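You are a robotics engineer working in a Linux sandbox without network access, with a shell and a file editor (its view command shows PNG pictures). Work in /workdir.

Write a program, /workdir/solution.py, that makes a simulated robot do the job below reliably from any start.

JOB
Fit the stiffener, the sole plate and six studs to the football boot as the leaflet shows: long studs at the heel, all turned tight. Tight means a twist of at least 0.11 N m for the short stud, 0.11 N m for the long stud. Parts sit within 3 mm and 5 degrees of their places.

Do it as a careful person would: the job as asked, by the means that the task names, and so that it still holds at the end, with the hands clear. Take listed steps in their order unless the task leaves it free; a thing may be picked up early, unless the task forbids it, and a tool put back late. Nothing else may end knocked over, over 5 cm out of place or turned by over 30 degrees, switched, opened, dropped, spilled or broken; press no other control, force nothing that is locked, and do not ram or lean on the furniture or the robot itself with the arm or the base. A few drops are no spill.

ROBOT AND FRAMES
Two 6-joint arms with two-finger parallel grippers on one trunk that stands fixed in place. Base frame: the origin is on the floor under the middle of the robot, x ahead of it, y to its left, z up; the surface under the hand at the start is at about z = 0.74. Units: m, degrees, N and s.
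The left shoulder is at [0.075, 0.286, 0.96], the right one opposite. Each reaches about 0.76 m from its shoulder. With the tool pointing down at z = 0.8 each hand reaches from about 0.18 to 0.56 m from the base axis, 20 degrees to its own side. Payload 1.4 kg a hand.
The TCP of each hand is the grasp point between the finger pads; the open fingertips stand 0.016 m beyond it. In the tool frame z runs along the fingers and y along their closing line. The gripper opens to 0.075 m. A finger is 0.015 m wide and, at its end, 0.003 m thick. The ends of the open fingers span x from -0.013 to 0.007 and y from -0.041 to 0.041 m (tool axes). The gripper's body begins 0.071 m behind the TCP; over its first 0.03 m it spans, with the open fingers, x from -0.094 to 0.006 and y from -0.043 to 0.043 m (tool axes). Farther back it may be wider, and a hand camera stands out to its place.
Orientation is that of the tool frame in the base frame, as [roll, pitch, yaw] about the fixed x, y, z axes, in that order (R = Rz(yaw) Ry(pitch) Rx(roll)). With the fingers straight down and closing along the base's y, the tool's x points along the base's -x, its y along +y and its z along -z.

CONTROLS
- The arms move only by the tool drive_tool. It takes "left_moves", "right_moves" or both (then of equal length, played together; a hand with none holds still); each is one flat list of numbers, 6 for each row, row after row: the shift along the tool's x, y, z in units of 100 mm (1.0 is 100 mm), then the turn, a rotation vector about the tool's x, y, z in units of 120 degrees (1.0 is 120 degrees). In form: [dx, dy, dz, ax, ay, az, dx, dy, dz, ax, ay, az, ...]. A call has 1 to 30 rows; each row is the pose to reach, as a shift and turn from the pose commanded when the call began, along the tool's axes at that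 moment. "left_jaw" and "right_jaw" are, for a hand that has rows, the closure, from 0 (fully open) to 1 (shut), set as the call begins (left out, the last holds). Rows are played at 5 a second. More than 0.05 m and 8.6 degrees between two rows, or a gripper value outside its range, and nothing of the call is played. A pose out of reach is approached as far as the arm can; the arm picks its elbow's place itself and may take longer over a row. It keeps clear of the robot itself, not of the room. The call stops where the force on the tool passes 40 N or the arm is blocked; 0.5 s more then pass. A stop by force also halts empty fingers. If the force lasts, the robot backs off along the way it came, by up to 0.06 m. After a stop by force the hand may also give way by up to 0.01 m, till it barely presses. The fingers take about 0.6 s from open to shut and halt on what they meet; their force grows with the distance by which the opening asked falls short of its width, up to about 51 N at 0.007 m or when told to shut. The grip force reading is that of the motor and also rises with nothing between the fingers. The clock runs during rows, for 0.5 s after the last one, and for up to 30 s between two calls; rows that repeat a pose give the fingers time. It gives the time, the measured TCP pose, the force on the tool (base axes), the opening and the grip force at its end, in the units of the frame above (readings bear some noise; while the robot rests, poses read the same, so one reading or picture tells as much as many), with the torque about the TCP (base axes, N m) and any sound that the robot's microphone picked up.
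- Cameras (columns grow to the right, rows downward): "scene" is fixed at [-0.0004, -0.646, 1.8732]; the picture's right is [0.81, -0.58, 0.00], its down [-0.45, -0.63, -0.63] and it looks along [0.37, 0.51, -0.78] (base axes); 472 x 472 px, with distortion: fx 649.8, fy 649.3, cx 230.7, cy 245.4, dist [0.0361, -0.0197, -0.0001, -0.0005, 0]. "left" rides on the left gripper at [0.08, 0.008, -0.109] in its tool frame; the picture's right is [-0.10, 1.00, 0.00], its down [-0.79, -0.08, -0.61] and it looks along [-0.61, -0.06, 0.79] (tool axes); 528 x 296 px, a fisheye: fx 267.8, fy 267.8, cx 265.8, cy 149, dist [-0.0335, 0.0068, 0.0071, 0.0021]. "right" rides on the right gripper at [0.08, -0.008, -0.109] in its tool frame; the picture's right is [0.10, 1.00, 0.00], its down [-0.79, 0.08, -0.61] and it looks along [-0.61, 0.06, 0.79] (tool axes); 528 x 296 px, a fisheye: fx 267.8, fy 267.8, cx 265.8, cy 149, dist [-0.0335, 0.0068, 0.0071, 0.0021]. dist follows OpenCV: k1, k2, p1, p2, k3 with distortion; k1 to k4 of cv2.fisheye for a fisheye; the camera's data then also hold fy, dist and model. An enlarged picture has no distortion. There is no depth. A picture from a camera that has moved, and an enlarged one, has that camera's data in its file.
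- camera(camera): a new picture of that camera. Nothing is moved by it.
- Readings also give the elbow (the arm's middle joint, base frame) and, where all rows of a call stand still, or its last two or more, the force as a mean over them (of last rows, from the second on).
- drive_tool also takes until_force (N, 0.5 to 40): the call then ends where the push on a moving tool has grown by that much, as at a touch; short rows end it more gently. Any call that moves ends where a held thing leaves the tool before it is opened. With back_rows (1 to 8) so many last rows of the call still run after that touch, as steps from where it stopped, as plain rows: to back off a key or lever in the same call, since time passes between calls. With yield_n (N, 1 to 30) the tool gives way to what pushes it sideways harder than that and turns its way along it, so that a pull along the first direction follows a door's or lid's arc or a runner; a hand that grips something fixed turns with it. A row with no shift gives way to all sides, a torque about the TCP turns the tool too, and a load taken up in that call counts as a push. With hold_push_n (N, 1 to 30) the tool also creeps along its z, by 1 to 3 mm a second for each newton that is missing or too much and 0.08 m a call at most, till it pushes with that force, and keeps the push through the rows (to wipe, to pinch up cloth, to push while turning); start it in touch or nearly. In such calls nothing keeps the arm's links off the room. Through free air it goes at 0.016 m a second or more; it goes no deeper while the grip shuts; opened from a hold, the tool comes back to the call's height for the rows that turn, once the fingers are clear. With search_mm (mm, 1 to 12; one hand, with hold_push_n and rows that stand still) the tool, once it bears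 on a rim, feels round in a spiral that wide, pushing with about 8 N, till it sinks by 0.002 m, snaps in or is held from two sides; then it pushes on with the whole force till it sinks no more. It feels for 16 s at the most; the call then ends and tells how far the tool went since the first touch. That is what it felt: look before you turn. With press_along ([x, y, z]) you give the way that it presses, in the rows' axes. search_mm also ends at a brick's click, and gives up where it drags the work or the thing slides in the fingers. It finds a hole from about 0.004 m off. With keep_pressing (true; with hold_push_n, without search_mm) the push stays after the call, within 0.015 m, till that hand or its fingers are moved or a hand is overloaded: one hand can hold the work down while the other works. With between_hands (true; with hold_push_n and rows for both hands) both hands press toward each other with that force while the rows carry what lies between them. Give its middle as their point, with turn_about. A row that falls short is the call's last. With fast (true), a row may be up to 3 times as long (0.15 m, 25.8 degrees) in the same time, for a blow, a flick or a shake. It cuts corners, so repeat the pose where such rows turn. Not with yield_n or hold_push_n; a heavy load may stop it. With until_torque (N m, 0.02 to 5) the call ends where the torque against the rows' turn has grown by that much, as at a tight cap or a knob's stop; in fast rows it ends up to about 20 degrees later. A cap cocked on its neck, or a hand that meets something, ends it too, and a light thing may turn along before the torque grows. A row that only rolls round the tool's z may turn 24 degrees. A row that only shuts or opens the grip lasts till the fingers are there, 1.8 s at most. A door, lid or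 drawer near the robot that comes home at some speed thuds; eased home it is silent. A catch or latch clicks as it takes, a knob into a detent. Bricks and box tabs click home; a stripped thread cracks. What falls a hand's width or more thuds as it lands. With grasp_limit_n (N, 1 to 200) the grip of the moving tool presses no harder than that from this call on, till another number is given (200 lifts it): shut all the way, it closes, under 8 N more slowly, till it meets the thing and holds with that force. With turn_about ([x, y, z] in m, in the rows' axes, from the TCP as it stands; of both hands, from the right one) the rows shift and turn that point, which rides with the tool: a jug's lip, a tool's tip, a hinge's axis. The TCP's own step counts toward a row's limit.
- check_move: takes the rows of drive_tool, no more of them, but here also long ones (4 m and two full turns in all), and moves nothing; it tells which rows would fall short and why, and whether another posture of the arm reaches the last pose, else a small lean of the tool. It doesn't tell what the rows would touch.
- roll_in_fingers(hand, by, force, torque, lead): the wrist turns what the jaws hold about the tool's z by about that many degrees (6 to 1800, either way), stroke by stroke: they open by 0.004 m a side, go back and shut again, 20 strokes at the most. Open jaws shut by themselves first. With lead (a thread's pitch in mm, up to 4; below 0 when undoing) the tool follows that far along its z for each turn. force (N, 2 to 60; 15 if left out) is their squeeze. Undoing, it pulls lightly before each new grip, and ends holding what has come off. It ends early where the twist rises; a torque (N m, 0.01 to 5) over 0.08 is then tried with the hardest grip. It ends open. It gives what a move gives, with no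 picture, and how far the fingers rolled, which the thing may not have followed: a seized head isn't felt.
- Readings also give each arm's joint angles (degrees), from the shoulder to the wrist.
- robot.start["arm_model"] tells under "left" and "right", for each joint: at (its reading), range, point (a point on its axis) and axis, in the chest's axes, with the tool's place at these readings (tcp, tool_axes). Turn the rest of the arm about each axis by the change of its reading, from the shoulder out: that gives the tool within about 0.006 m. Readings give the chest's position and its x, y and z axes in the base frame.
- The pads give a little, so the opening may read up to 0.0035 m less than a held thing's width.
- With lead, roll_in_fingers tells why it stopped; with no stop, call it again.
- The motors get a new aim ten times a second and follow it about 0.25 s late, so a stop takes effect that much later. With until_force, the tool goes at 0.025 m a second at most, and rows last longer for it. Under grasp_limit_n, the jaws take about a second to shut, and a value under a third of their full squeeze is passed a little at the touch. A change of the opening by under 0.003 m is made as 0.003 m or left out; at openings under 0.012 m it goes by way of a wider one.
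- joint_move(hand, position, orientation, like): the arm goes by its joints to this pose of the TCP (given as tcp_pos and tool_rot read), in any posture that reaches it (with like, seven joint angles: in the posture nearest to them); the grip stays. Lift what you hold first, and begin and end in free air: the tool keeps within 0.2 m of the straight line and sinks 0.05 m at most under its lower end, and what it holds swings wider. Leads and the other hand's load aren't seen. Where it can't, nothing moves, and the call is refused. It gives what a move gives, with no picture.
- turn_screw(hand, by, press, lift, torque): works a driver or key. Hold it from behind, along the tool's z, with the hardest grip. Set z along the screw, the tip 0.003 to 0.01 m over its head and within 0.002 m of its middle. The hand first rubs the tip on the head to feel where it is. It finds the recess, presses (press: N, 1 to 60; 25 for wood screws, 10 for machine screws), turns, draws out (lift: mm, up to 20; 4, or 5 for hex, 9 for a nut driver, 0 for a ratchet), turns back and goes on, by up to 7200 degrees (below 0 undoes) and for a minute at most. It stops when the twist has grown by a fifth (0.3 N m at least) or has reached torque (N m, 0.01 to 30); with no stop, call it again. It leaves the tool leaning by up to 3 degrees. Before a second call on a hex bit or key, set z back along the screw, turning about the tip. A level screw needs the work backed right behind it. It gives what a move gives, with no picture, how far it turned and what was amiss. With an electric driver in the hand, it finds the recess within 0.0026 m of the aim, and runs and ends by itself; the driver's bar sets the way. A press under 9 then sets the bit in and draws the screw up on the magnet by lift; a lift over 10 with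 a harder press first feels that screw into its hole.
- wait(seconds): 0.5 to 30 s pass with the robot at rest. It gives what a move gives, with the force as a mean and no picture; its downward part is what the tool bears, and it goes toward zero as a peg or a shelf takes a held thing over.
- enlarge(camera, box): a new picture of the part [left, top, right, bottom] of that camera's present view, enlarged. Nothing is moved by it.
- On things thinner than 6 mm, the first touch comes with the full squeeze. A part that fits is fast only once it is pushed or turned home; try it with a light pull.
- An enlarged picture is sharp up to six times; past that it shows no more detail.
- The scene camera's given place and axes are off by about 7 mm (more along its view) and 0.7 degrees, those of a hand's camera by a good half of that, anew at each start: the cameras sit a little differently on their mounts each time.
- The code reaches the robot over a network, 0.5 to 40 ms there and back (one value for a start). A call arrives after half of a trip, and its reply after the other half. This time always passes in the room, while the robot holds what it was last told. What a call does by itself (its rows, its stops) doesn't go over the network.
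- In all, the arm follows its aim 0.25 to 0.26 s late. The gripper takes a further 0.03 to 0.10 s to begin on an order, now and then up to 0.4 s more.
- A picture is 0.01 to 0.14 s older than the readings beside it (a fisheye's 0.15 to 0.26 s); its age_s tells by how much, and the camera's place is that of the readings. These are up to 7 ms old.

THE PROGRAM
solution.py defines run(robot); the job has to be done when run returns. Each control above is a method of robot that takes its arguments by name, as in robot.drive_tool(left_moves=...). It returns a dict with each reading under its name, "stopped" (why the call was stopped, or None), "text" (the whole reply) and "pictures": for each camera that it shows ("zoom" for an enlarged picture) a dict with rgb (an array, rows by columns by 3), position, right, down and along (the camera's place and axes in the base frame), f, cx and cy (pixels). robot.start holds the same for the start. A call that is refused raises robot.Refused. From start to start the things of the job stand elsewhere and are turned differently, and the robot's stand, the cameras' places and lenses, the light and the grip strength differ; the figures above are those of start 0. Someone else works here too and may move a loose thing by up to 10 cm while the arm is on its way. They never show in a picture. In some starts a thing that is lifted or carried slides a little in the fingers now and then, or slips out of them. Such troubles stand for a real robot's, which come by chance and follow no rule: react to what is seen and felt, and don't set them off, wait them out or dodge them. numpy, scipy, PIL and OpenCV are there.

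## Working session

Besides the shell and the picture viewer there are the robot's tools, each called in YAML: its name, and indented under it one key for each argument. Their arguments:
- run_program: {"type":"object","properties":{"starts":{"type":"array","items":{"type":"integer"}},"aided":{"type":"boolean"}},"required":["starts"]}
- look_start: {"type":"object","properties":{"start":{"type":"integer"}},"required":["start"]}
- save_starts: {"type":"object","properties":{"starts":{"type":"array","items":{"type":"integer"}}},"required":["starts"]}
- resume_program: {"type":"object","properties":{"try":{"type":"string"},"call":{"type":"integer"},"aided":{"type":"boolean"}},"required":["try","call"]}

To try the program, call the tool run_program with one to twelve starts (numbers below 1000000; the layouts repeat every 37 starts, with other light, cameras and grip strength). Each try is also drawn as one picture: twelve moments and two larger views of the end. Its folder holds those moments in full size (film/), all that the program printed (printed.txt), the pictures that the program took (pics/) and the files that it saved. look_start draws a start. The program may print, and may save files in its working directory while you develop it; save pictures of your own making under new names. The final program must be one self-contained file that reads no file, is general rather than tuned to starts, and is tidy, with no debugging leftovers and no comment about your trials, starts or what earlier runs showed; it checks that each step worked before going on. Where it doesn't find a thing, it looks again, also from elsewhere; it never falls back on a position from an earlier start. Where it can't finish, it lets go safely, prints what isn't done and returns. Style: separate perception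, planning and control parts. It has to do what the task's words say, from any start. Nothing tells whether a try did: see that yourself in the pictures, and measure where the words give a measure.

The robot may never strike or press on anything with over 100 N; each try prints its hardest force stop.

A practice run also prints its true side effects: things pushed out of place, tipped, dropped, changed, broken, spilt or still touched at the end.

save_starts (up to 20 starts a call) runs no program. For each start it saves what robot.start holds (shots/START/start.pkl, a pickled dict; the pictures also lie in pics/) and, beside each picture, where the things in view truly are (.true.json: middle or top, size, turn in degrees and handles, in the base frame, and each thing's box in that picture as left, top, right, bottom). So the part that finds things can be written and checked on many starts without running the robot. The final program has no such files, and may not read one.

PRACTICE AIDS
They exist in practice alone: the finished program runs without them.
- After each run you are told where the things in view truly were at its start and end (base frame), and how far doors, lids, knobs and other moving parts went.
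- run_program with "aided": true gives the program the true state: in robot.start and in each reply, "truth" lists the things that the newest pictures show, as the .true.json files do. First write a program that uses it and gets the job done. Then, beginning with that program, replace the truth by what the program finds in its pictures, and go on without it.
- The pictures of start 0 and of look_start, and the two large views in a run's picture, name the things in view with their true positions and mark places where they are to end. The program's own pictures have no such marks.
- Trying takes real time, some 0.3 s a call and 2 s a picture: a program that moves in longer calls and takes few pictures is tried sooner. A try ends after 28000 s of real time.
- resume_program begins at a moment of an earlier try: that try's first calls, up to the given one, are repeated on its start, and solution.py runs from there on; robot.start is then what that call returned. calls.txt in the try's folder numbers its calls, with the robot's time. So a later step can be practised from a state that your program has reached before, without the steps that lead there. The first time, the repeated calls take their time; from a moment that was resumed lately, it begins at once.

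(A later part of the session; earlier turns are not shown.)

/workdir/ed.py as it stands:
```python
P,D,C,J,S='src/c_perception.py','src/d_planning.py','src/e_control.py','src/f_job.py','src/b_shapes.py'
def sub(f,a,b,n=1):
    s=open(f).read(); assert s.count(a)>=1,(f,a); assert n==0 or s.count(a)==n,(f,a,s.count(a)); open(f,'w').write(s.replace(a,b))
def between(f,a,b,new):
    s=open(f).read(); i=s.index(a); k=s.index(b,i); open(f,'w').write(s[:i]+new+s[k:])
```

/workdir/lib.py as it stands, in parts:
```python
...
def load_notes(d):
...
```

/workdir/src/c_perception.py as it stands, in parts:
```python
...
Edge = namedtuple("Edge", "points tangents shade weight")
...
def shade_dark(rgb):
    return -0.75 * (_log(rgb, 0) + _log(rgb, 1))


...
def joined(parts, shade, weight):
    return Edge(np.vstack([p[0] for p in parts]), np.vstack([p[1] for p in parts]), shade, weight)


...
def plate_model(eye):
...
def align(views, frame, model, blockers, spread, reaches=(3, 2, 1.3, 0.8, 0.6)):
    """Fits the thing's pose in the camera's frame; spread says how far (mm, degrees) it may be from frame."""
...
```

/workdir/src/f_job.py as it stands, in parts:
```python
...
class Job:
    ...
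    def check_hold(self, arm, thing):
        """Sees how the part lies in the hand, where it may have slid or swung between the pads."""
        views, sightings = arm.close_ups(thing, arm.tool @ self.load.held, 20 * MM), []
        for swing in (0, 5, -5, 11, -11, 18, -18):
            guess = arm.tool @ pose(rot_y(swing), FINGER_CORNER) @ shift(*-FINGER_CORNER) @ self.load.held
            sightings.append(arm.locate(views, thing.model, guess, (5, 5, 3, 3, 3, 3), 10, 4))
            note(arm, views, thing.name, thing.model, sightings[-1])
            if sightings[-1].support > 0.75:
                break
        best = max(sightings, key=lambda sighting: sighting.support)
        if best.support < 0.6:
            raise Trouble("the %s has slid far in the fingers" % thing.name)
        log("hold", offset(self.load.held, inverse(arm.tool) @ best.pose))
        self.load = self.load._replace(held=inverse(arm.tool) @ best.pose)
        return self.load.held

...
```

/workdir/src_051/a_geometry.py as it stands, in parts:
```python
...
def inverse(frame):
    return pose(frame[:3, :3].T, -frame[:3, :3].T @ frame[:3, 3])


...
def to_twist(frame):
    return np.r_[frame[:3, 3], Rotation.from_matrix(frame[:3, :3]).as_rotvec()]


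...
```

```bash
cd /workdir && cat src/c_perception.py
```

```text
# ====================================================================== perception
# A model is a function of the eye's place (in the thing's frame) that lists the thing's edges.
# The shade of an edge is higher on its inner side, to the left of its tangents.

Edge = namedtuple("Edge", "points tangents shade weight")
Sighting = namedtuple("Sighting", "pose information support count")


def _log(rgb, channel):
    return 60 * np.log(rgb[..., channel] + 20)


def shade_green(rgb):
    return _log(rgb, 1)


def shade_white(rgb):
    return _log(rgb, 0)


def shade_dark(rgb):
    return -0.75 * (_log(rgb, 0) + _log(rgb, 1))


def shade_red(rgb):
    return _log(rgb, 0) - _log(rgb, 1)


def shade_orange(rgb):
    return 1.5 * (_log(rgb, 0) - _log(rgb, 1))


def shade_brass(rgb):
    return 2 * (_log(rgb, 1) - _log(rgb, 2))


def shade_blue(rgb):
    return 1.5 * (_log(rgb, 2) - _log(rgb, 1)) + 0.5 * (rgb[..., 2] - rgb[..., 1])


def shade_steel(rgb):
    return _log(rgb, 2)


def shade_wood(rgb):
    return _log(rgb, 0) - _log(rgb, 2)


def _above(value, threshold, width):
    """A soft step from 0 to 1, so that a colour still counts in part where glare washes it out."""
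    return np.clip((value - threshold) / width + 0.5, 0, 1)


def is_red(rgb):
    return _above(shade_red(rgb), 30, 12) * _above(shade_wood(rgb), 25, 12)


def is_blue(rgb):
    return _above(_log(rgb, 2) - _log(rgb, 1), 17, 22) * _above(-shade_wood(rgb), 12, 16) * _above(rgb[..., 2], 70, 30)


def is_white(rgb):
    return _above(shade_red(rgb), -11, 8) * _above(-shade_wood(rgb), -21, 12) * _above(rgb[..., 1], 130, 60)


def is_wood(rgb):
    return _above(shade_wood(rgb), -4, 24) * _above(-shade_red(rgb), -36, 10) * _above(rgb[..., 0], 95, 40)


def joined(parts, shade, weight):
    return Edge(np.vstack([p[0] for p in parts]), np.vstack([p[1] for p in parts]), shade, weight)


def only(contour, keep):
    return contour[0][keep], contour[1][keep]


def boot_model(eye, pocket=True):
    rim = along_contour(at_height(SOLE_OUTLINE, 0), 6 * MM)
    inserts = [INSERT.moved(shift(*hole)).outline(eye, 2 * MM) for hole in HOLES]
    edges = [Edge(*only(rim, ~faces_eye(*rim, eye)), shade_red, 0.3), joined(inserts, shade_brass, 0.6)]
    if pocket:
        floor = along_contour(rounded_box(45.2, 12.95, 0.1, 0) * MM + POCKET, 3 * MM)
        lip = along_contour(rounded_box(46.1, 14.15, 0.1, 2) * MM + POCKET, 3 * MM)

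        def inside(points, z, half):
            spot = points + (eye - points) * ((z - points[:, 2]) / (eye[2] - points[:, 2]))[:, None]
            return (np.abs(spot - POCKET)[:, :2] < np.array(half) * MM).all(1)

        edges.append(joined([only(floor, inside(floor[0], 0, (46.1, 14.15))),
                             only(lip, inside(lip[0], POCKET[2], (45.2, 12.95)))], shade_green, 1.0))
    return edges


def stiffener_model(eye):
    return [joined([FLANGE.outline(eye, 2 * MM, [RIB]), RIB.outline(eye, 2 * MM, [FLANGE])], shade_blue, 1.0)]


def stiffened_boot_model(eye):
    return unhidden(boot_model(eye, pocket=False), eye, [RIB.moved(shift(*POCKET))])


def plate_model(eye):
    rim = along_contour(at_height(PLATE_OUTLINE, 4.6 * MM), 5 * MM)
    rim = only(rim, ~faces_eye(*rim, eye))
    slot = along_contour(rounded_box(37.6, 6.95, 2, 4.6) * MM + [POCKET[0], 0, 0], 4 * MM)
    slot = only(slot, faces_eye(*slot, eye))
    washers = [along_contour(ring(11 * MM, PLATE_TOP, 72, hole), 3 * MM) for hole in HOLES]
    edges = [Edge(*rim, shade_white, 0.3), Edge(*slot, shade_dark, 0.1), joined(washers, shade_dark, 1.0)]
    return unhidden(edges, eye, LUGS)


def block_model(eye):
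    return [Edge(*BLOCK.outline(eye, 4 * MM), shade_wood, 1.0)]


def stud_model(heel, hexagon=True, thread=False):
    flange, prism, tip = stud_solids(heel)
    shade = shade_dark if heel else shade_orange

    def model(eye):
        foot = tip.outline(eye, 1.2 * MM)
        near = (foot[0][:, 2] < tip.corners[:, 2].min() + 0.1 * MM)
        edges = [Edge(*flange.outline(eye, 1.2 * MM, [prism, tip] + [STUD_THREAD] * thread), shade, 1.0),
                 Edge(*only(foot, near), shade_steel, 0.4)]
        if hexagon:
            edges.append(Edge(*prism.outline(eye, 1.0 * MM, [flange, tip]), shade, 1.0))
        return edges

    return model


def finger_model(gap):
    lines = [((4.5, 0.1, 15.86), (-4, 0.1, 15.86), 8), ((-7, 0.1, 14.18), (-19.5, 0.1, 0.18), 8),
             ((5.5, 6.66, -5), (5.5, 3.46, 13), 10), ((5.9, 2.1, 15.5), (5.9, 1.4, 15.5), 4)]
    parts = []
    for side in (-1, 1):
        for start, end, count in lines:
            points = np.linspace(start, end, count) * MM + [0, gap / 2, 0]
            tangent = np.subtract(end, start) / norm(np.subtract(end, start))
            parts.append((points * [1, side, 1], np.tile(tangent * [side, 1, side], (count, 1))))
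    return lambda eye: [joined(parts, shade_dark, 1.0)]


def placed(model, frame):
    """The model as a part, at that frame, of a larger thing."""
    back = inverse(frame)
    return lambda eye: [Edge(carry(frame, e.points), e.tangents @ frame[:3, :3].T, e.shade, e.weight)
                        for e in model(carry(back, eye))]


def unhidden(edges, eye, solids):
    result = []
    for edge in edges:
        seen = np.ones(len(edge.points), bool)
        for solid in solids:
            seen &= ~solid.meets_rays(eye, edge.points, 0.5 * MM, reach=0.995)
        if seen.any():
            result.append(Edge(edge.points[seen], edge.tangents[seen], edge.shade, edge.weight))
    return result


def studs_at(frames):
    """The bodies of studs, given as pairs of a frame and whether the stud is a long one."""
    return [solid.moved(frame) for frame, heel in frames for solid in stud_solids(heel)]


def stocked_block_model(stock):
    """The block with its studs; stock tells for each filled seat whether the stud is a long one."""
    studs = [(shift(*BLOCK_SEATS[seat], BLOCK_TOP), heel) for seat, heel in stock.items()]
    bodies = [studs_at([stud]) for stud in studs]
    models = [placed(stud_model(heel, hexagon=False), frame) for frame, heel in studs] + [block_model]
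    return lambda eye: [edge for k, model in enumerate(models)
                        for edge in unhidden(model(eye), eye, sum(bodies[:k] + bodies[k + 1:], []))]


# A thing is found by its colour within its outline, at that height over its frame, but for the marks.
Thing = namedtuple("Thing", "name model colour outline marks level height period")
_POCKET_MARK = rounded_box(45, 13, 1, 0) * MM + POCKET
BOOT = Thing("boot", boot_model, is_red, at_height(SOLE_OUTLINE, 0), [_POCKET_MARK], SOLE_Z, 0.0, 360)
STIFFENER = Thing("stiffener", stiffener_model, is_blue, rounded_box(45, 14, 4, 5) * MM, [], TABLE_Z, 5 * MM, 180)
PLATE = Thing("sole plate", plate_model, is_white, at_height(PLATE_OUTLINE, PLATE_TOP),
              [ring(9 * MM, 0, 12, hole) for hole in HOLES] + [rounded_box(36, 6, 1, 0) * MM + POCKET],
              TABLE_Z, PLATE_TOP, 360)
STUD_BLOCK = Thing("stud block", block_model, is_wood, rounded_box(75, 50, 1, 18) * MM, [], TABLE_Z, BLOCK_TOP, 180)


class View:
    """A picture with its lens."""

    def __init__(self, picture):
        self.rgb = picture["rgb"].astype(np.float32)
        self.focal = np.array([picture["f"], picture.get("fy", picture["f"])])
        self.centre = np.array([picture["cx"], picture["cy"]]) - 0.5
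        self.fisheye = picture["dist"] if picture.get("model") == "fisheye" else None
        self.size = np.array(self.rgb.shape[1::-1])

    def pixels(self, points):
        """Where points of the camera's frame lie in the picture."""
        if self.fisheye is None:
            return points[..., :2] / np.maximum(points[..., 2:], 1e-3) * self.focal + self.centre
        off = np.linalg.norm(points[..., :2], axis=-1, keepdims=True) + 1e-12
        angle = np.arctan2(off, points[..., 2:])
        bent = angle * np.polyval(np.r_[self.fisheye[::-1], 1], np.minimum(angle, 1.3) ** 2)
        return points[..., :2] / off * bent * self.focal + self.centre

    def pixels_per_mm(self, points):
        depth = points[:, 2] if self.fisheye is None else np.linalg.norm(points, axis=1)
        return self.focal[0] * MM / np.maximum(depth, 0.05)

    def shows(self, pixels):
        return ((pixels > 2) & (pixels < self.size - 3)).all(-1)

    def project(self, frame, edge):
        """An edge's points in view, their pixels, outward normals and scale."""
        points = carry(frame, edge.points)
        pixels = self.pixels(points)
        ahead = self.pixels(carry(frame, edge.points + edge.tangents * 1e-4)) - pixels
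        normals = ahead[:, ::-1] * [-1, 1] / (np.linalg.norm(ahead, axis=1, keepdims=True) + 1e-12)
        seen = self.shows(pixels) & (points[:, 2] > 0.02)
        return edge.points[seen], pixels[seen], normals[seen], self.pixels_per_mm(points[seen])


def sample(image, pixels):
    pixels = pixels.astype(np.float32)
    return cv2.remap(image, pixels[..., 0], pixels[..., 1], cv2.INTER_LINEAR, borderMode=cv2.BORDER_REPLICATE)


def nearest_steps(view, shade, pixels, normals, reach):
    """Seeks along each normal, up to reach pixels, the place where the shade falls."""
    way = np.arange(-int(reach.max() + 5), int(reach.max() + 5) + 0.1, 0.5)
    line = pixels[:, None] + normals[:, None] * way[:, None]
    beside = normals[:, None, ::-1] * [1, -1]
    profile = shade(sum(sample(view.rgb, line + k * beside) for k in (-1, 0, 1)) / 3)
    fall = -2 * gaussian_filter1d(profile, 2, order=1, axis=1, mode="nearest")
    peak = np.zeros(fall.shape, bool)
    peak[:, 1:-1] = (fall[:, 1:-1] >= fall[:, :-2]) & (fall[:, 1:-1] > fall[:, 2:])
    merit = np.where(peak & (np.abs(way) <= reach[:, None]), fall * np.exp(-0.5 * (way / reach[:, None]) ** 2), 0)
    best, rows = np.clip(merit.argmax(1), 1, len(way) - 2), np.arange(len(pixels))
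    before, at, after = fall[rows, best - 1], fall[rows, best], fall[rows, best + 1]
    offset = way[best] + 0.25 * (before - after) / np.minimum(before - 2 * at + after, -1e-6)
    return pixels + normals * offset[:, None], (merit[rows, best] > 0) & (at > 2.0)


def visible_edges(model, frame, blockers):
    back = inverse(frame)
    return unhidden(model(back[:3, 3]), back[:3, 3], [solid.moved(back) for solid in blockers])


def slide(views, frame, model, blockers, reach_mm, turn=0.0):
    """Shifts the thing in its own plane, and turns it, to where its edges meet the picture's."""
    edges = visible_edges(model, frame, blockers)
    if not edges:
        return frame
    step = max(0.6, reach_mm / 9)
    ticks = np.arange(-round(reach_mm / step), round(reach_mm / step) + 1) * step * MM
    grid = np.array([(x, y, 0) for x in ticks for y in ticks])
    arm = max(np.linalg.norm(edge.points[:, :2], axis=1).max() for edge in edges)
    count = int(np.ceil(np.radians(turn) * arm / (1.5 * step * MM)))
    yaws = np.linspace(-turn, turn, 2 * count + 1) if count else [0.0]
    score = np.zeros((len(yaws), len(grid)))
    for view in views:
        blur = max(1.0, 0.6 * step * view.pixels_per_mm(frame[None, :3, 3])[0])
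        slopes = {}
        for edge in edges:
            if edge.shade not in slopes:
                smooth = cv2.GaussianBlur(edge.shade(view.rgb), (0, 0), blur)
                slopes[edge.shade] = np.dstack(np.gradient(smooth * blur)[::-1])
            for k, yaw in enumerate(yaws):
                points, _, normals, _ = view.project(frame @ pose(rot_z(yaw)), edge)
                if len(points):
                    pixels = view.pixels(carry(frame, grid[:, None] + points @ rot_z(yaw).T))
                    fall = -(sample(slopes[edge.shade], pixels) * normals).sum(-1)
                    score[k] += np.sqrt(edge.weight) * (np.clip(fall, -2, 8) * view.shows(pixels)).sum(1)
    k, j = np.unravel_index(score.argmax(), score.shape)
    return frame @ level(grid[j], yaws[k])


def slide_across(views, frame, model, blockers, reach_mm):
    """Shifts the thing across the line of sight to where its edges meet the picture's."""
    ahead = frame[:3, 3] / norm(frame[:3, 3])
    right = np.cross([0, 1, 0], ahead) / norm(np.cross([0, 1, 0], ahead))
    facing = pose(np.array([right, np.cross(ahead, right), ahead]).T, frame[:3, 3])
    within = inverse(facing) @ frame
    return slide(views, facing, placed(model, within), blockers, reach_mm) @ within


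def align(views, frame, model, blockers, spread, reaches=(3, 2, 1.3, 0.8, 0.6)):
    """Fits the thing's pose in the camera's frame; spread says how far (mm, degrees) it may be from frame."""
    prior = np.diag(1 / np.r_[np.array(spread[:3]) * MM, np.radians(spread[3:])] ** 2)
    guess = inverse(frame)
    for reach in reaches:
        matches, sought = [], 0
        for edge in visible_edges(model, frame, blockers):
            for view in views:
                points, pixels, normals, scale = view.project(frame, edge)
                sought += len(points)
                if len(points):
                    found, good = nearest_steps(view, edge.shade, pixels, normals, np.clip(reach * scale, 1.5, 60))
                    weights = edge.weight * np.minimum(1, scale[good] / 3) ** 2
                    matches.append((view, points[good], found[good], normals[good] / scale[good, None], weights))
        if sum(len(match[1]) for match in matches) < 6:
            return Sighting(frame, prior, 0.0, 0)

        def misfit(trial):
            return np.concatenate([((view.pixels(carry(trial, points)) - found) * normals).sum(1)
                                   for view, points, found, normals, _ in matches])

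        weights = np.concatenate([match[4] for match in matches]) / max(0.25, 0.4 * reach) ** 2
        for _ in range(3):
            errors = misfit(frame)
            slope = np.array([misfit(frame @ from_twist(d)) - errors for d in np.eye(6) * 1e-6]).T / 1e-6
            robust = weights / (1 + (errors / max(0.2, 0.4 * reach)) ** 2) ** 2
            information = slope.T @ (slope * robust[:, None])
            pull = slope.T @ (robust * errors) + prior @ to_twist(guess @ frame)
            frame = frame @ from_twist(-np.linalg.solve(information + prior, pull))
    pixel = np.concatenate([np.linalg.norm(match[3], axis=1) for match in matches])
    close = int((np.abs(misfit(frame)) < np.maximum(0.4, pixel)).sum())
    return Sighting(frame, information + prior, close / sought, close)


def fingers_in(views, seat, gap):
    """Sights the fingertips; seat is about where the tool is in the camera's frame."""
    model, sightings = finger_model(gap), []
    for depth in (0, -7 * MM, 7 * MM):
        frame = shift(z=depth) @ seat
        facing = pose(position=carry(frame, FINGER_CORNER))
        within = inverse(facing) @ frame
        frame = slide(views, facing, placed(model, within), [], 11) @ within
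        sightings.append(align(views, frame, model, [], (6, 6, 6, 0.5, 0.5, 0.5), (4, 3, 2, 1.3, 0.8, 0.5)))
        if sightings[-1].support > 0.9:
            break
    return max(sightings, key=lambda sighting: sighting.support)


def hexagon_turn(views, frame, heel, blockers):
    """The turn about its axis at which a stud's hexagon fits the pictures best."""
    flange, prism, tip = stud_solids(heel)
    shade = shade_dark if heel else shade_orange
    angles = np.arange(0, 60, 2.5)
    score = np.zeros(len(angles))
    for view in views:
        blur = max(1.0, 0.2 * view.pixels_per_mm(frame[None, :3, 3])[0])
        slopes = np.dstack(np.gradient(cv2.GaussianBlur(shade(view.rgb), (0, 0), blur) * blur)[::-1])
        for k, angle in enumerate(angles):
            turned = frame @ pose(rot_z(angle))
            model = lambda eye: [Edge(*prism.outline(eye, 0.4 * MM, [flange, tip]), shade, 1.0)]
            for edge in visible_edges(model, turned, blockers):
                _, pixels, normals, _ = view.project(turned, edge)
                if len(pixels):
                    score[k] += np.clip(-(sample(slopes, pixels[None])[0] * normals).sum(1), 0, 10).sum()
    return angles[score.argmax()]


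def stock_in(view, frame):
    """Which seats of the block hold a stud, and whether it is a long, dark one."""
    eye, stock = inverse(frame)[:3, 3], {}
    for seat, place in enumerate(at_height(BLOCK_SEATS, BLOCK_TOP)):
        toward = np.degrees(np.arctan2(*(eye - place)[1::-1]))
        stud, wood = (np.median(sample(view.rgb, view.pixels(carry(frame, place + np.array(
            [rot_z(toward + turn) @ [radius, 0, z] for turn in range(-40, 41, 10)]) * MM))[None])[0], 0)
            for radius, z in ((7.5, 3.5), (15, 0)))
        if shade_wood(stud) - shade_wood(wood) > 28:
            stock[seat] = False
        elif shade_white(stud) - shade_white(wood) < -45:
            stock[seat] = True
    return stock


def stencil(thing, yaw, cell):
    """Weights that are positive on the thing and negative round it and on its marks."""
    half = int((np.linalg.norm(thing.outline[:, :2], axis=1).max() + 16 * MM) / cell)

    def filled(polygons):
        image = np.zeros((2 * half + 1, 2 * half + 1), np.uint8)
        for polygon in polygons:
            corners = ((polygon @ rot_z(yaw).T)[:, 1::-1] / cell + half) * 16
            cv2.fillPoly(image, [corners.round().astype(np.int32)], 1, shift=4)
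        return image

    body, marks = filled([thing.outline]), filled(thing.marks)
    round_it = cv2.dilate(body, np.ones((3, 3), np.uint8), iterations=int(14 * MM / cell)) - body
    share = 0.4 * bool(thing.marks)
    inside = body & ~marks
    return (inside / inside.sum() - (1 - share) * round_it / round_it.sum()
            - share * marks / max(1, marks.sum())).astype(np.float32)


def likely_poses(view, camera, blockers, thing, centre, half, count=3, cell=3 * MM):
    """The best matches of the thing's colour and outline in a square of the plane in which it lies."""
    ticks = np.arange(-half, half, cell)
    grid = np.stack(np.meshgrid(centre[0] + ticks, centre[1] + ticks, [thing.level + thing.height], indexing="ij"), -1)
    points = carry(inverse(camera), grid[:, :, 0])
    pixels = view.pixels(points)
    seen = view.shows(pixels) & (points[..., 2] > 0.03)
    for solid in blockers:
        seen[seen] &= ~solid.meets_rays(np.zeros(3), points[seen], 2 * MM)
    mask = np.where(seen, thing.colour(sample(view.rgb, pixels)), 0.25).astype(np.float32)
    yaws = np.arange(0, thing.period, 5.0)
    scores = np.array([cv2.filter2D(mask - 0.25, -1, stencil(thing, yaw, cell), borderType=cv2.BORDER_CONSTANT)
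                       for yaw in yaws])
    found = []
    for _ in range(count):
        k, i, j = np.unravel_index(scores.argmax(), scores.shape)
        if scores[k, i, j] < 0.2:
            break
        found.append(level([*grid[i, j, 0, :2], thing.level], yaws[k]))
        alike, near = np.abs(wrap(yaws - yaws[k], thing.period)) <= 90, int(40 * MM / cell)
        scores[alike, max(0, i - near):i + near, max(0, j - near):j + near] = 0
    return found


def relative(part, base, eye, depth_error):
    """The part's sighting in the frame of the base's, both seen from the eye, with the doubts of both."""
    back = inverse(part.pose) @ base.pose
    turn, lever = back[:3, :3], np.cross(np.eye(3), back[:3, 3])
    transfer = np.block([[turn, lever @ turn], [np.zeros((3, 3)), turn]])
    ray = np.r_[carry(inverse(part.pose), eye) * depth_error, 0, 0, 0]
    spread = (np.linalg.inv(part.information) + transfer @ np.linalg.inv(base.information) @ transfer.T
              + np.outer(ray, ray) + np.diag(np.r_[[0.1 * MM] * 3, np.radians([0.1] * 3)] ** 2))
    return part._replace(pose=inverse(back), information=np.linalg.inv(spread))


def fused(sightings):
    """One pose from sightings of the same thing in the same frame."""
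    first = sightings[0].pose
    pull = sum(s.information @ to_twist(inverse(first) @ s.pose) for s in sightings)
    return first @ from_twist(np.linalg.solve(sum(s.information for s in sightings) + np.eye(6), pull))
```

```bash
cd /workdir && cat src/e_control.py; cat an58.py
```

```text
# ====================================================================== control

class Stopped(Trouble):
    """The robot ended a move early."""


class Arm:
    """One arm with its camera. Poses are true ones, as far as the calibration knows.

    The joints are springs with dry friction, so the arm keeps its own aim for each joint and sends that as rows.
    """

    LOOSE = np.array([1, 0, 0, 0, 1, 1])  # joints whose play no weight takes up

    def __init__(self, robot, side):
        self.robot, self.side, self.partner = robot, side, None
        self.slack, self.q, self.bias = np.zeros(6), None, np.zeros(3)
        picture = robot.start["pictures"][side]
        self.lens = View(picture)
        left, _, right = np.linalg.svd(np.array([picture["right"], picture["down"], picture["along"]]).T)
        camera = pose(left @ right, picture["position"])
        self.calibration = Calibration(side, inverse(self._read_pose(robot.start)) @ camera)
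        self._take(robot.start)
        self.aim, self.adrift, self.shut = self.q.copy(), False, False
        self.lag = {1: np.array([0.3, 1.1, 0.65, 0.8, 0.65, 0.6]), -1: -np.array([0.3, 1.5, 1.0, 0.8, 0.65, 0.6])}
        self.kick = {1: np.array([0.42, 2.0, 1.0, 1.5, 1.1, 1.0]), -1: np.array([0.42, 2.3, 1.9, 1.5, 1.1, 1.0])}

    # ---- readings

    def _read_pose(self, reply):
        rotation = Rotation.from_euler("xyz", reply[self.side + "_tool_rot"], degrees=True).as_matrix()
        return pose(rotation, reply[self.side + "_tcp_pos"])

    def _take(self, reply):
        """Reads the joints, refined by the tool's place, which is told more finely than they are."""
        angles = np.array(reply[self.side + "_joint angles"])[[0, 1, 3, 4, 5, 6]] - [0, 0, 0, 0, 90, 0]
        q = angles * ([-1, 1, 1, 1, 1, -1] if self.side == "left" else [1, 1, 1, 1, -1, 1])
        slope = levers(self.side, q, np.zeros(3))
        miss = np.array(reply[self.side + "_tcp_pos"]) - forward(self.side, q)[:3, 3]
        q = q + slope.T @ np.linalg.solve(slope @ slope.T + 1e-6 * np.eye(3), miss)
        if self.q is not None:
            self.slack = np.clip(self.slack + (q - self.q) / self.calibration.play, -1, 1)
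        self.q, self.gap, self.reply = q, reply[self.side + "_finger_gap"], reply

    @property
    def rest(self):
        """How far the aim lies from a joint that no spring pulls."""
        return (self.lag[1] + self.lag[-1]) / 2 * heft(self.side, self.q)

    @property
    def friction(self):
        return (self.lag[1] - self.lag[-1]) / 2 * heft(self.side, self.q)

    @property
    def torques(self):
        return weight_torques(self.side, self.q) - STIFFNESS * (self.aim - self.q - self.rest)

    @property
    def joints(self):
        return self.q + self.calibration.error(self.torques, self.slack)

    @property
    def tool(self):
        return forward(self.side, self.joints)

    @property
    def camera(self):
        return self.tool @ self.calibration.mount()

    @property
    def boot(self):
        """The boot as this arm finds it from about its present posture; a stretched arm's readings have a bias."""
        return shift(*self.bias) @ self.calibration.boot()

    @property
    def strained(self):
        """Whether a joint is farther from its aim than friction explains."""
        return bool((np.abs(self.aim - self.q - self.rest) > self.friction + 1.2).any())

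    @property
    def holds(self):
        return self.shut and self.gap > 2 * MM

    def joints_for(self, tool):
        if ease_at(self.side, tool) < -5:
            raise Trouble("a pose is out of reach of the %s arm" % self.side)
        return solve_joints(self.side, tool)

    # ---- moves

    def play(self, aims, gap=None, **options):
        """Sends aims for the joints as rows, 30 to a call."""
        for first in range(0, len(aims), 30):
            back = inverse(forward(self.side, self.aim))
            twists = np.array([to_twist(back @ forward(self.side, q)) for q in aims[first:first + 30]])
            options[self.side + "_moves"] = np.c_[twists[:, :3] * 10, np.degrees(twists[:, 3:]) / 120].ravel().tolist()
            if gap is not None:
                options[self.side + "_jaw"], self.shut = float(np.clip(1 - gap / 0.075, 0, 1)), gap == 0
            self._take(self.robot.drive_tool(**options))
            self.aim = np.array(aims[first:first + 30][-1], float)
            cause = self.reply["stopped"] or ("out of reach" if "out of reach" in self.reply["text"] else None)
            if cause or self.adrift:
                self.anchor()
            if cause:
                self.partner._take(self.reply)
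                self.partner.anchor()
                raise Stopped("the %s arm was stopped (%s)" % (self.side, cause))

    def anchor(self):
        """Aims the arm at the place where it is; after a stop of either arm its aim is not known."""
        self.aim, self.adrift = self.q.copy(), False
        tool = forward(self.side, self.aim)
        try:
            self._take(self.robot.joint_move(
                hand=self.side, position=tool[:3, 3].tolist(), like=self.reply[self.side + "_joint angles"],
                orientation=Rotation.from_matrix(tool[:3, :3]).as_euler("xyz", degrees=True).tolist()))
        except self.robot.Refused:
            self.adrift = True

    def rows(self, aims, pace=1.0):
        """Rows from the present aim through these aims, as long as the pace allows."""
        result, last = [], self.aim
        for aim in aims:
            count = 1
            while True:
                between = np.linspace(last, aim, count + 1)
                frames = [forward(self.side, q) for q in between]
                steps = np.array([to_twist(inverse(a) @ b) for a, b in zip(frames, frames[1:])])
                excess = max(np.linalg.norm(steps[:, :3], axis=1).max() / (0.045 * pace),
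                             np.degrees(np.linalg.norm(steps[:, 3:], axis=1).max()) / (8 * pace))
                if excess <= 1:
                    break
                count = max(count + 1, int(count * excess))
            result += list(between[1:])
            last = aim
        return result

    def led(self, way):
        """Aims that lead the joints along a way by as much as play and friction hold them back."""
        aims, last, side = [], self.joints, self.slack
        for q in way:
            share = np.clip((q - last) / 0.3, -1, 1)
            side = np.where(np.abs(share) > 0.3, np.sign(share), side)
            drive = np.where(self.LOOSE & (np.abs(share) < 0.5), 0.5 * side, share)
            lead = ((1 + drive) * self.lag[1] + (1 - drive) * self.lag[-1]) / 2 * heft(self.side, q)
            aim = self.calibration.readings_for(q) + self.calibration.play * side + lead
            aims.append(np.clip(aim, -AIM_RANGE, AIM_RANGE))
            last = q
        return aims

    def move(self, *tools, pace=1.0, gap=None, hold=3, **options):
        """Goes through the poses, straight in the joints from one to the next."""
        self.move_joints([self.joints_for(tool) for tool in tools], pace, gap, hold, **options)

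    def move_joints(self, way, pace=1.0, gap=None, hold=3, **options):
        travel = way[-1] - (way[-2] if len(way) > 1 else self.joints)
        aims = self.rows(self.led(way), pace)
        self.play(aims + aims[-1:] * hold, gap, **options)
        behind = (self.aim - self.q) / heft(self.side, self.q)
        for j in np.nonzero((np.abs(travel) > 2.5) & (not self.strained))[0]:
            lag = self.lag[int(np.sign(travel[j]))]
            lag[j] += 0.25 * np.clip(behind[j] - lag[j], -0.5, 0.5)

    def travel(self, goal, pace=1.0, gap=None):
        self.bias = np.zeros(3)
        self.move(*route(self.side, self.tool, goal), pace=pace, gap=gap)
        if self.strained:
            log("strained", self.aim - self.q)
            self.anchor()
            self.move(goal, pace=0.3)

    def at_ease(self, slack=None):
        """Offsets of the aim that leave each joint well within its friction, and its play taken up."""
        return self.rest + 0.5 * self.LOOSE * self.friction * (self.slack if slack is None else slack)

    def relax(self, lean=0.0):
        """Leaves the joints to their friction; the shoulder still leans down with that share of it."""
        aim = self.q + self.at_ease() + np.eye(6)[1] * lean * self.friction[1]
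        self.play(self.rows([aim]) + [aim] * 2)

    def nudge(self, change):
        """Moves joints by less than their friction would let them, with one short kick each.

        The base is drawn along slowly instead, as the heavy arm would coast on through its play.
        """
        before, change = self.joints, np.clip(change, -1.0, 1.0)
        sign = np.sign(change)
        slack = np.where(sign, sign, self.slack)
        start = self.q + self.calibration.play * (slack - self.slack)
        kick = np.where(sign > 0, self.kick[1], self.kick[-1]) * heft(self.side, self.q)
        peak = np.where(sign, start + sign * kick + change / 0.6, start + self.at_ease())
        after = start + change + self.at_ease(slack)
        drawn = np.linspace(self.q[0] + 0.6 * sign[0] * kick[0], start[0] + change[0] + sign[0] * kick[0],
                            2 + int(abs(start[0] + change[0] - self.q[0]) / 0.12)) if sign[0] else []
        peak[0] = after[0] = drawn[0] if sign[0] else self.aim[0]
        rows = self.rows([peak, after], 1.05)
        if len(rows) > 2 and np.count_nonzero(change) > 1:
            first = np.where(np.arange(6) == np.argmax(np.abs(peak - self.aim) * [1, 2, 1, 0.5, 0.5, 0.1]), change, 0)
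            self.nudge(first)
            return self.nudge(change - first)
        if sign[0]:
            rows += [np.r_[base, after[1:]] for base in [*drawn[1:], drawn[-1], drawn[-1]]]
            after[0] = drawn[-1] - 0.4 * sign[0] * kick[0]
        self.play(rows + [after] * 2)
        went = (self.joints - before) * sign
        for j in np.nonzero(change)[0]:
            kick, short = self.kick[int(sign[j])], abs(change[j]) - went[j]
            stuck = went[j] < min(0.04, 0.4 * abs(change[j]))
            more = (0.1 if j else 0.03) + 0.5 * short if stuck else np.clip(0.5 * short, -0.3, 0.3)
            kick[j] = np.clip(kick[j] + more, 0.1, 3.4)

    def correction(self, goal, point, within, height, degrees):
        """The change of the joints that is still due before the tool is at the goal.

        Small misses are left to the base, the wrist's pitch and, for the height, the shoulder.
        """
        tool, q = self.tool, self.joints
        slope = levers(self.side, q, point)
        if np.degrees(norm(to_twist(inverse(tool) @ goal)[3:])) > degrees:
            change = self.joints_for(goal) - q
            return np.where(np.abs(change) > [0.03, 0.06, 0.08, 0.1, 0.15, 0.15], change, 0)
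        change = np.zeros(6)
        change[[0, 1, 3]] = np.linalg.solve(slope[:, [0, 1, 3]], carry(goal, point) - carry(tool, point))
        effect = np.linalg.norm(slope * change, axis=0) / MM
        return np.where(effect > [within, height, 0, within, 0, 0], change, 0)

    def settle(self, goal, point=FINGER_CORNER, within=0.5, height=0.8, degrees=1.5, tries=12):
        """Brings a point of the tool to its place in the goal pose, within so many mm across and in height."""
        for _ in range(tries):
            change = self.correction(goal, point, within, height, degrees)
            if not change.any():
                return True
            if np.abs(change).max() > 2.0:
                self.move_joints([self.joints + change], pace=0.3)
            else:
                self.nudge(change)
        return False

    def pushing(self, q, newtons):
        """What the aims must lie beyond the joints for the fingertips to push down with that force."""
        return -newtons * np.degrees(levers(self.side, q, FINGER_CORNER)[2]) / STIFFNESS

    def lower(self, depth):
        """Lets the fingertips down by the shoulder alone, or up if the depth is negative."""
        start = self.q + self.at_ease()
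        turn = -depth / levers(self.side, self.q, FINGER_CORNER)[2, 1]
        slip = np.sign(depth) * (self.friction[1] + 0.15)
        aims = [start + np.eye(6)[1] * (slip + part) for part in np.linspace(0, turn, 2 + int(abs(depth) / 0.004))]
        self.play(self.rows(aims) + aims[-1:] * 3)

    def press(self, newtons):
        """Pushes straight down on what the fingers hold against."""
        aim = self.q + self.at_ease() + self.pushing(self.q, newtons) + np.eye(6)[1] * self.friction[1]
        self.play(self.rows([aim], 0.3) + [aim] * 3)

    def swing(self, tool, place, first, last, newtons=0.0, wait=0, gap=None, **options):
        """Takes the hand through that pose, turned from first to last about the upright through the place."""
        angles = np.linspace(first, last, 1 + max(1, int(np.ceil(abs(last - first) / 7))))[1:]
        way = [self.joints_for(level(place, angle) @ shift(*-place) @ tool) for angle in angles]
        aims = [aim + self.pushing(q, newtons) for aim, q in zip(self.led(way), way)]
        self.play([self.aim] * wait + self.rows(aims) + aims[-1:] * 2, gap, **options)

    @property
    def twist(self):
        """The torque on the tool about the upright, with the joints' friction in it."""
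        return self.reply[self.side + "_moment"][2]

    def withdraw(self, gap, height):
        """Lets go and lifts the hand."""
        self.grip(gap)
        self.move(backed_off(self.side, self.tool, height), pace=0.4)

    def grip(self, gap, newtons=None, rows=3):
        """Sets the jaws. A hand that bears on something may be taken as stopped, and is then told again."""
        options = {} if newtons is None else {"grasp_limit_n": newtons}
        try:
            self.play([self.aim] * rows, gap, **options)
        except Stopped:
            self.play([self.aim] * rows, gap, **options)

    # ---- pictures

    def picture(self):
        return View(self.robot.camera(camera=self.side)["pictures"][self.side])

    def close_up(self, points, margin=8 * MM):
        """An enlarged picture of these places."""
        points = carry(inverse(self.camera), points)
        pixels = self.lens.pixels(points)
        border = margin / MM * self.lens.pixels_per_mm(points).max()
        low, high = pixels.min(0) - border, pixels.max(0) + border
        half = np.clip((high - low) / 2, 44, self.lens.size / 2)
        middle = np.clip((low + high) / 2, half, self.lens.size - half)
        box = [int(v) for v in np.r_[middle - half, middle + half]]
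        return View(self.robot.enlarge(camera=self.side, box=box)["pictures"]["zoom"])

    def close_ups(self, thing, frame, margin=8 * MM):
        """Enlarged pictures of a thing: a long one in two halves."""
        points = thing.outline
        halves = [points[points[:, 0] < 0.02], points[points[:, 0] > -0.02]] if thing.marks else [points]
        return [self.close_up(carry(frame, half), margin) for half in halves]

    def blockers(self, solids=()):
        """The gripper and these bodies of the base frame, in the camera's frame."""
        seat, back = inverse(self.calibration.mount()), inverse(self.camera)
        return [solid.moved(seat) for solid in gripper_solids(self.gap)] + [solid.moved(back) for solid in solids]

    def locate(self, views, model, guess, spread, reach_mm=0, turn=0, solids=(), flat=True):
        """Fits a thing near the guessed pose; the sighting's pose is in the base frame.

        It is first sought in its own plane if it is flat, else across the line of sight.
        """
        camera, blockers = self.camera, self.blockers(solids)
        frame = inverse(camera) @ guess
        if reach_mm:
            frame = (slide(views, frame, model, blockers, reach_mm, turn) if flat
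                     else slide_across(views, frame, model, blockers, reach_mm))
        wide = (7, 5, 4) if reach_mm >= 15 else ()
        sighting = align(views, frame, model, blockers, spread, wide + (3, 2, 1.3, 0.8, 0.6))
        return sighting._replace(pose=camera @ sighting.pose)

    def seek(self, views, model, guess, spread, reach_mm, solids):
        """Locates a thing across the line of sight; a poor fit gives way to a clearly better one farther off."""
        near = self.locate(views, model, guess, spread, reach_mm, solids=solids, flat=False)
        if near.support > 0.5:
            return near
        far = self.locate(views, model, guess, np.multiply(spread, 3), 3 * reach_mm, solids=solids, flat=False)
        return far if far.support > near.support + 0.2 else near


class Wrench:
    """A hand that turns a standing stud by its flats, in strokes that end at the heading low."""

    def __init__(self, arm, pitch, low, heading):
        self.arm, self.pitch, self.low, self.heading = arm, pitch, low, heading
        self.idle, self.snug, self.offset = [], False, np.zeros(3)

    def turn(self, place, heading, **options):
        try:
            self.arm.swing(corner_pose(place, 0, self.pitch), place, self.heading, heading, **options)
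            self.heading = heading
        except Stopped:
            self.heading = heading_of(self.arm.tool)
            raise

    @property
    def twist(self):
        """The twist on the stud: what the arm reads beyond the friction of the idle strokes."""
        return self.arm.twist - (np.median(self.idle) if self.idle else 0.15)

    def stroke(self, place, wary):
        """One stroke, with a light grip till the stud is snug; tells whether it is tight."""
        if not self.snug:
            try:
                self.turn(place, self.low, wait=6, gap=0, grasp_limit_n=12, **({"until_torque": 0.1} if wary else {}))
                self.snug = self.twist > 0.1
                if not self.snug:
                    self.idle.append(self.arm.twist)
            except Stopped:
                log("stroke stopped")
                self.snug = True
            state(self.arm, "turned", place)
        return self.snug and self.tighten(place)

    def tighten(self, place):
        """Goes on in small steps with the hardest grip."""
        self.arm.grip(0, 200, rows=6)
        if abs(self.arm.gap - STUD_FLATS) > 2.5 * MM:
            raise Trouble("the fingers have lost the stud")
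        twists = []
        while self.heading > self.low - 3:
            self.turn(place, self.heading - 3)
            twists.append(self.twist)
            state(self.arm, "step %.2f" % twists[-1], place)
            if len(twists) > 1 and min(twists[-2:]) > 0.8 * TIGHT and np.mean(twists[-2:]) > TIGHT:
                return True
        self.snug = len(twists) < 8 or max(twists[-3:]) > 0.06
        self.arm.relax()
        return False

    def go_back(self, place):
        """Opens and turns back to the next pair of flats, making up for the miss of the time before."""
        self.turn(place + self.offset, self.heading + STROKE, wait=2, gap=0.03)
        state(self.arm, "back", place)
        self.offset = np.clip(self.offset + 0.6 * (place - corner_of(self.arm.tool)), -5 * MM, 5 * MM)
from an57 import *
import time,sys
cv2.setNumThreads(1)
def swung(tool,f,a): return tool@pose(rot_y(a),FINGER_CORNER)@shift(*-FINGER_CORNER)@inverse(tool)@f
tag=sys.argv[1]
cases=[]
for d in sorted(glob.glob('runs/053*')):
    N=[n for n in load_notes(d) if n['tag']==tag and n['side']=='left' and n['gap']<(0.045 if 'plate' in tag else 0.015) and (n['frame'][2,3]>0.885 or n['frame'][2,3]<0.8)]
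    for n in N[:1]+N[-1:]: cases.append((n['views'],n['local'],n['blockers'],inverse(n['camera'])@n['tool']))
m0=plate_model if 'plate' in tag else stiffener_model; m3=variant(0.4) if 'plate' in tag else m0
SP=(5,5,3,3,3,3)
V={'flat':lambda v,g,b:align(v,slide(v,g,m0,b,10,4),m0,b,SP),
   'flat3':lambda v,g,b:align(v,slide(v,g,m3,b,10,4),m3,b,SP),
   'across':lambda v,g,b:align(v,slide_across(v,g,m3,b,10),m3,b,SP),
   'none':lambda v,g,b:align(v,g,m3,b,SP)}
rng=np.random.default_rng(0)
for name,f in V.items():
    t=time.time(); R=[]
    for v,local,b,tool in cases:
        R.append([f(v,swung(tool,local,a)@shift(*rng.normal(0,[1.5e-3,.7e-3,.5e-3] if 'plate' in tag else [4e-3,2.5e-3,1e-3])),b).support>0.7 for a in (0,2,-2,4,-4,7,-7)])
    print(name,np.mean(R,0),'%.2f s'%((time.time()-t)/len(cases)/7))
```

```bash
cd /workdir && cat an57.py; cat short.py; cat dbg.py; cat brief.sh; ls runs | tail -30; diff <(python - <<'E'
print(open('final_054.py').read())
E
) <(cat src/[a-z]_*.py) | grep -v '^[<>] *\(log\|note\|state\|checkpoint\|snapshot\)(' | grep '^[<>]' | head -60
```

```text
import lib
from lib import *
from an54 import pic
def variant(k):
    def shade(rgb): return shade_dark(rgb)-k*rgb[...,0]
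    def model(eye):
        e=plate_model(eye); return [x._replace(shade=shade) if x.shade is shade_dark else x for x in e]
    return model
def check(views,local,bl,model,tool):
    out=[]
    for swing in (0,5,-5,11,-11):
        g=tool@pose(rot_y(swing),FINGER_CORNER)@shift(*-FINGER_CORNER)@inverse(tool)@local
        out.append(align(views,slide(views,g,model,bl,10,4),model,bl,(5,5,3,3,3,3)))
    return out
if __name__=='__main__':
    N=[n for n in load_notes('053_start403') if n['tag']=='sole plate' and n['side']=='left'][-1]
    tool=inverse(N['camera'])@N['tool']
    views=[pic(f'runs/054_start312/pics/{k}_zoom.png')[0] for k in (169,170)]
    best=None
    for sw in (0,5,-5,10,-10):
        g=tool@pose(rot_y(sw),FINGER_CORNER)@shift(*-FINGER_CORNER)@inverse(tool)@N['local']
        s=align(views,slide_across(views,g,plate_model,[],12),plate_model,N['blockers'],(10,10,10,4,4,4),(7,5,4,3,2,1.3,.8,.6))
        best=s if best is None or s.support>best.support else best
    print(best.support)
    for ks in ((169,170),(177,178),(184,185),(250,251)):
        views=[pic(f'runs/054_start312/pics/{k}_zoom.png')[0] for k in ks]
        for k in (0,0.3,0.6):
            S=check(views,best.pose,N['blockers'],variant(k),tool)
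            print(ks,k,np.array([s.support for s in S]),offset(best.pose,max(S,key=lambda s:s.support).pose))

Job.screw_home = lambda self, arm, hole: None
def run(robot):
    import sys, contextlib
    robot = Counted(robot)
    with open('log.txt', 'w', buffering=1) as f, contextlib.redirect_stdout(f):
        if STATE is None:
            Job(robot).carry_out()
        else:
            restore(robot).carry_out(FIRST)
    print(''.join(l for l in open('log.txt') if l.startswith(('Trouble', 'Not done', 'All parts')))[-700:])

import pickle, time, os, base64, io
np.set_printoptions(precision=2, suppress=True, linewidth=220)
_N = [0]
STATE = None
ROBOT = [None]
def show(arm, views, tag, *things):
    """things: (model, base pose)"""
    back = inverse(arm.camera)
    for view in views:
        im = view.rgb.astype(np.uint8).copy()
        for model, frame in things:
            for edge in visible_edges(model, back @ frame, arm.blockers()):
                for p in view.project(back @ frame, edge)[1]:
                    cv2.circle(im, tuple(int(round(v * 16)) for v in p), 12, (0, 255, 0), -1, cv2.LINE_AA, 4)
        _N[0] += 1
        cv2.imwrite('o%03d_%s.jpg' % (_N[0], tag), im[::-1, ::-1, ::-1], [cv2.IMWRITE_JPEG_QUALITY, 92])
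def fmt(T):
    return '%s yaw %.1f tilt %.1f' % (T[:3, 3] * 1e3, yaw_of(T), tilt_of(T))
class Counted:
    def __init__(self, robot):
        self.r, self.n, self.start, self.Refused, self.truth = robot, 0, robot.start, robot.Refused, {}
        ROBOT[0] = self; self.t = 0
    def __getattr__(self, name):
        f = getattr(self.r, name)
        def call(**k):
            r = f(**k); self.n += 1; self.t = r.get('t', self.t)
            if r.get('truth'): self.truth = r['truth']
            return r
        return call
class _P(pickle.Pickler):
    def persistent_id(self, o):
        if isinstance(o, Counted): return 'robot'
        if isinstance(o, type) and o.__name__ in globals() and globals()[o.__name__] is o and o.__module__ == __name__: return 'c:' + o.__name__
        if isinstance(o, np.ndarray) and o.size > 50000: return 'big'
def checkpoint(name, robot, state):
    b = io.BytesIO(); _P(b).dump((state, robot.n))
    open('ck_%s.pkl' % name, 'wb').write(b.getvalue()); print('CHECKPOINT', name, robot.n)
def restore(robot):
    class U(pickle.Unpickler):
        def persistent_load(self, p):
            return robot if p == 'robot' else None if p == 'big' else globals()[p[2:]]
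    state, robot.n = U(io.BytesIO(base64.b64decode(STATE))).load()
    return state
_play = Arm.play
def _logged(self, aims, gap=None, **options):
    q, aim = self.q.copy(), self.aim.copy()
    try:
        _play(self, aims, gap, **options)
    finally:
        with open('moves.pkl', 'ab') as f:
            pickle.dump(dict(side=self.side, q0=q, aim0=aim, aims=np.array(aims), q=self.q.copy(), gap=self.gap, t=self.reply['t'], force=self.reply[self.side + '_force'], moment=self.reply[self.side + '_moment'], joints=self.joints, options=options), f)
Arm.play = _logged
def truth(robot, word):
    t = robot.truth; t = t.get('things', t) if isinstance(t, dict) else t
    return [x for x in t if word in x['name']]
def log(*a):
    print('%5.0f %4d' % (ROBOT[0].t, ROBOT[0].n), *[round(x, 4) if isinstance(x, float) else x for x in a])
def dump(arm, views, tag, frame, **more):
    with open('notes.pkl', 'ab') as f:
        pickle.dump(dict(n=_N[0], tag=tag, side=arm.side, camera=arm.camera, tool=arm.tool, gap=arm.gap, frame=frame, boot=arm.boot if arm.calibration.first_boot is not None else None,
                         views=[v.__dict__ | {'rgb': cv2.imencode('.jpg', v.rgb.astype(np.uint8), [cv2.IMWRITE_JPEG_QUALITY, 97, cv2.IMWRITE_JPEG_SAMPLING_FACTOR, cv2.IMWRITE_JPEG_SAMPLING_FACTOR_444])[1]} for v in views], **more), f)
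def note(arm, views, tag, model, s):
    show(arm, views, tag.replace(' ', '_'), (model, s.pose))
    dump(arm, views, tag, s.pose)
    log('  o%03d' % _N[0], arm.side[0], tag, fmt(s.pose), '%.2f' % s.support, s.count)
def offset(a, b):
    t = to_twist(inverse(a) @ b)
    return '(%.1f %.1f %.1f | %.1f %.1f %.1f)' % (*(t[:3] * 1e3), *np.degrees(t[3:]))
def tr(word):
    return [(x['centre'], x['yaw'], x['tilt']) for x in truth(ROBOT[0], word)]
def state(arm, tag, place):
    r = arm.reply; s = arm.side
    log('   ', tag, 'c', (corner_of(arm.tool) - place) * 1e3, 'hd %.1f' % heading_of(arm.tool), 'lag', arm.aim - arm.q - arm.rest, 'gap', arm.gap, r[s + '_grip_force'], 'M', r[s + '_moment'], 'F', r[s + '_force'], [x for x in r['text'].split('\n') if 'sound' in x or 'hear' in x or 'crack' in x])
def snapshot(job):
    import traceback; print(''.join(traceback.format_exc().splitlines(True)[-9:-1]))
    _N[0] += 1; log('snapshot o%03d' % _N[0], job.left.gap, job.right.gap)
    for c in ('scene', 'left', 'right'):
        cv2.imwrite('o%03d_trouble_%s.jpg' % (_N[0], c), job.robot.r.camera(camera=c)['pictures'][c]['rgb'][..., ::-1]); job.robot.n += 1
def together(*models):
    return lambda eye: [edge for model in models for edge in model(eye)]
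#!/bin/bash
# brief.sh run [from_t to_t]
d=$(ls -d runs/$1* | tail -1)
grep -v -E "back c|turned c|calibrate|^  File|^    [a-z~^ ]*[(~^]|^$|      plate [01]|[rl] stud \[|sightings" $( [ -f $d/log.txt ] && echo $d/log.txt || echo $d/printed.txt) | awk -v a=${2:-0} -v b=${3:-99999} '{ if ($1+0>0) t=$1+0; if (t>=a && t<=b) print }' | sed -E 's/ F \[.*//; s/ lag \[[^]]*\]//' | cut -c1-${W:-170}
052_start306
052_start307
052_start308
052_start309
052_start316
052_start331
053_start304
053_start309
053_start331
053_start400
053_start401
053_start402
053_start403
053_start404
053_start405
053_start406
053_start407
053_start408
054_start310
054_start311
054_start312
054_start313
054_start314
054_start315
054_start317
054_start318
054_start319
054_start320
054_start321
054_start353
< 
>     """A soft step from 0 to 1, so that a colour still counts in part where glare washes it out."""
<     return _above(_log(rgb, 2) - _log(rgb, 1), 21, 8) * _above(-shade_wood(rgb), 35, 16) * _above(rgb[..., 2], 70, 30)
>     return _above(_log(rgb, 2) - _log(rgb, 1), 17, 22) * _above(-shade_wood(rgb), 12, 16) * _above(rgb[..., 2], 70, 30)
<     return _above(shade_red(rgb), -11, 8) * _above(-shade_wood(rgb), -12, 6) * _above(rgb[..., 1], 135, 50)
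>     return _above(shade_red(rgb), -11, 8) * _above(-shade_wood(rgb), -21, 12) * _above(rgb[..., 1], 130, 60)
<     return _above(shade_wood(rgb), 7, 8) * _above(-shade_red(rgb), -34, 10) * _above(rgb[..., 0], 100, 40)
>     return _above(shade_wood(rgb), -4, 24) * _above(-shade_red(rgb), -36, 10) * _above(rgb[..., 0], 95, 40)
<         if scores[k, i, j] < 0.3:
>         if scores[k, i, j] < 0.2:
< 
< 
> 
<     def carry_out(self):
<         steps = self.steps()
>     def carry_out(self, first=0):
>         steps = self.steps()[first:]
< 
< 
< def run(robot):
<     Job(robot).carry_out()
< 
```

```bash
cd /workdir && cp -r src src_054b && python - <<'E'
from ed import *
sub(J,"(5, 5, 3, 3, 3, 3), 10, 4))","(5, 5, 3, 3, 3, 3), 10, flat=False))")
sub(P,'''def shade_red(rgb):''','''def shade_grey(rgb):
    """Tells steel from white, also in glare."""
    return shade_dark(rgb) - 0.4 * rgb[..., 0]


def shade_red(rgb):''')
sub(P,"Edge(*slot, shade_dark, 0.1), joined(washers, shade_dark, 1.0)]","Edge(*slot, shade_grey, 0.1), joined(washers, shade_grey, 1.0)]")
E
cat > an59.py <<'E'
import lib
from lib import *
import sys
cv2.setNumThreads(1)
def old(eye):
    return [x._replace(shade=shade_dark) if x.shade is shade_grey else x for x in plate_model(eye)]
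R=[]
for d in sorted(glob.glob('runs/053*')):
    N=[n for n in load_notes(d) if 'sole plate' in n['tag']]
    for n in N[::3]:
        a=align(n['views'],n['local'],old,n['blockers'],(4,4,3,1.5,1.5,2))
        b=align(n['views'],n['local'],plate_model,n['blockers'],(4,4,3,1.5,1.5,2))
        t=to_twist(inverse(a.pose)@b.pose)
        R.append((n['side']=='left',a.support,b.support,*(t[:3]*1e3),*np.degrees(t[3:])))
R=np.array(R)
for s in (0,1):
    r=R[R[:,0]==s]; print(len(r)); print(r.mean(0)); print(r.std(0)); print(np.abs(r).max(0)); print(r[:,1:3].min(0))
E
cat lib.py | head -30; timeout 500 python an59.py
```

```text
import glob,pickle,io,base64
exec(''.join(open(f).read() for f in sorted(glob.glob('/workdir/src/[a-z]_*.py'))+['/workdir/dbg.py']))
def load_ck(path):
    class U(pickle.Unpickler):
        def persistent_load(self, p):
            return None if p in('robot','big') else globals()[p[2:]]
    return U(open(path,'rb')).load()[0]
def load_moves(path):
    out=[]
    with open(path,'rb') as f:
        while True:
            try: out.append(pickle.load(f))
            except EOFError: return out

def rundir(d): return d if os.path.isdir(d) else sorted(glob.glob('/workdir/runs/%s*'%d))[-1]
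def load_notes(d):
    out=load_moves(rundir(d)+'/notes.pkl')
    for n in out:
        vs=[]
        for v in n['views']:
            w=View.__new__(View); w.__dict__.update(v); w.rgb=cv2.imdecode(v['rgb'],1).astype(np.float32); vs.append(w)
        n['views']=vs
        n['blockers']=[s.moved(inverse(n['camera'])@n['tool']) for s in gripper_solids(n['gap'])]
        n['local']=inverse(n['camera'])@n['frame']
    return out
def overlay(view,frame,model,blockers=(),sc=1):
    im=cv2.resize(view.rgb.astype(np.uint8),None,fx=sc,fy=sc,interpolation=cv2.INTER_CUBIC)
    for e in visible_edges(model,frame,blockers):
        for p in view.project(frame,e)[1]: cv2.circle(im,tuple(int(round(((v+.5)*sc-.5)*16)) for v in p),14,(0,255,0),-1,cv2.LINE_AA,4)
    return im[::-1,::-1]
19
[ 0.    0.67  0.67  0.03 -0.02  0.02  0.   -0.   -0.  ]
[0.   0.03 0.02 0.01 0.01 0.01 0.   0.   0.  ]
[0.   0.7  0.72 0.05 0.04 0.04 0.01 0.01 0.01]
[0.61 0.63]
29
[ 1.    0.87  0.88 -0.05  0.02  0.01 -0.02 -0.01  0.02]
[0.   0.28 0.27 0.2  0.44 0.1  0.12 0.05 0.15]
[1.   1.   1.   1.09 1.91 0.37 0.59 0.27 0.79]
[0.15 0.16]
```

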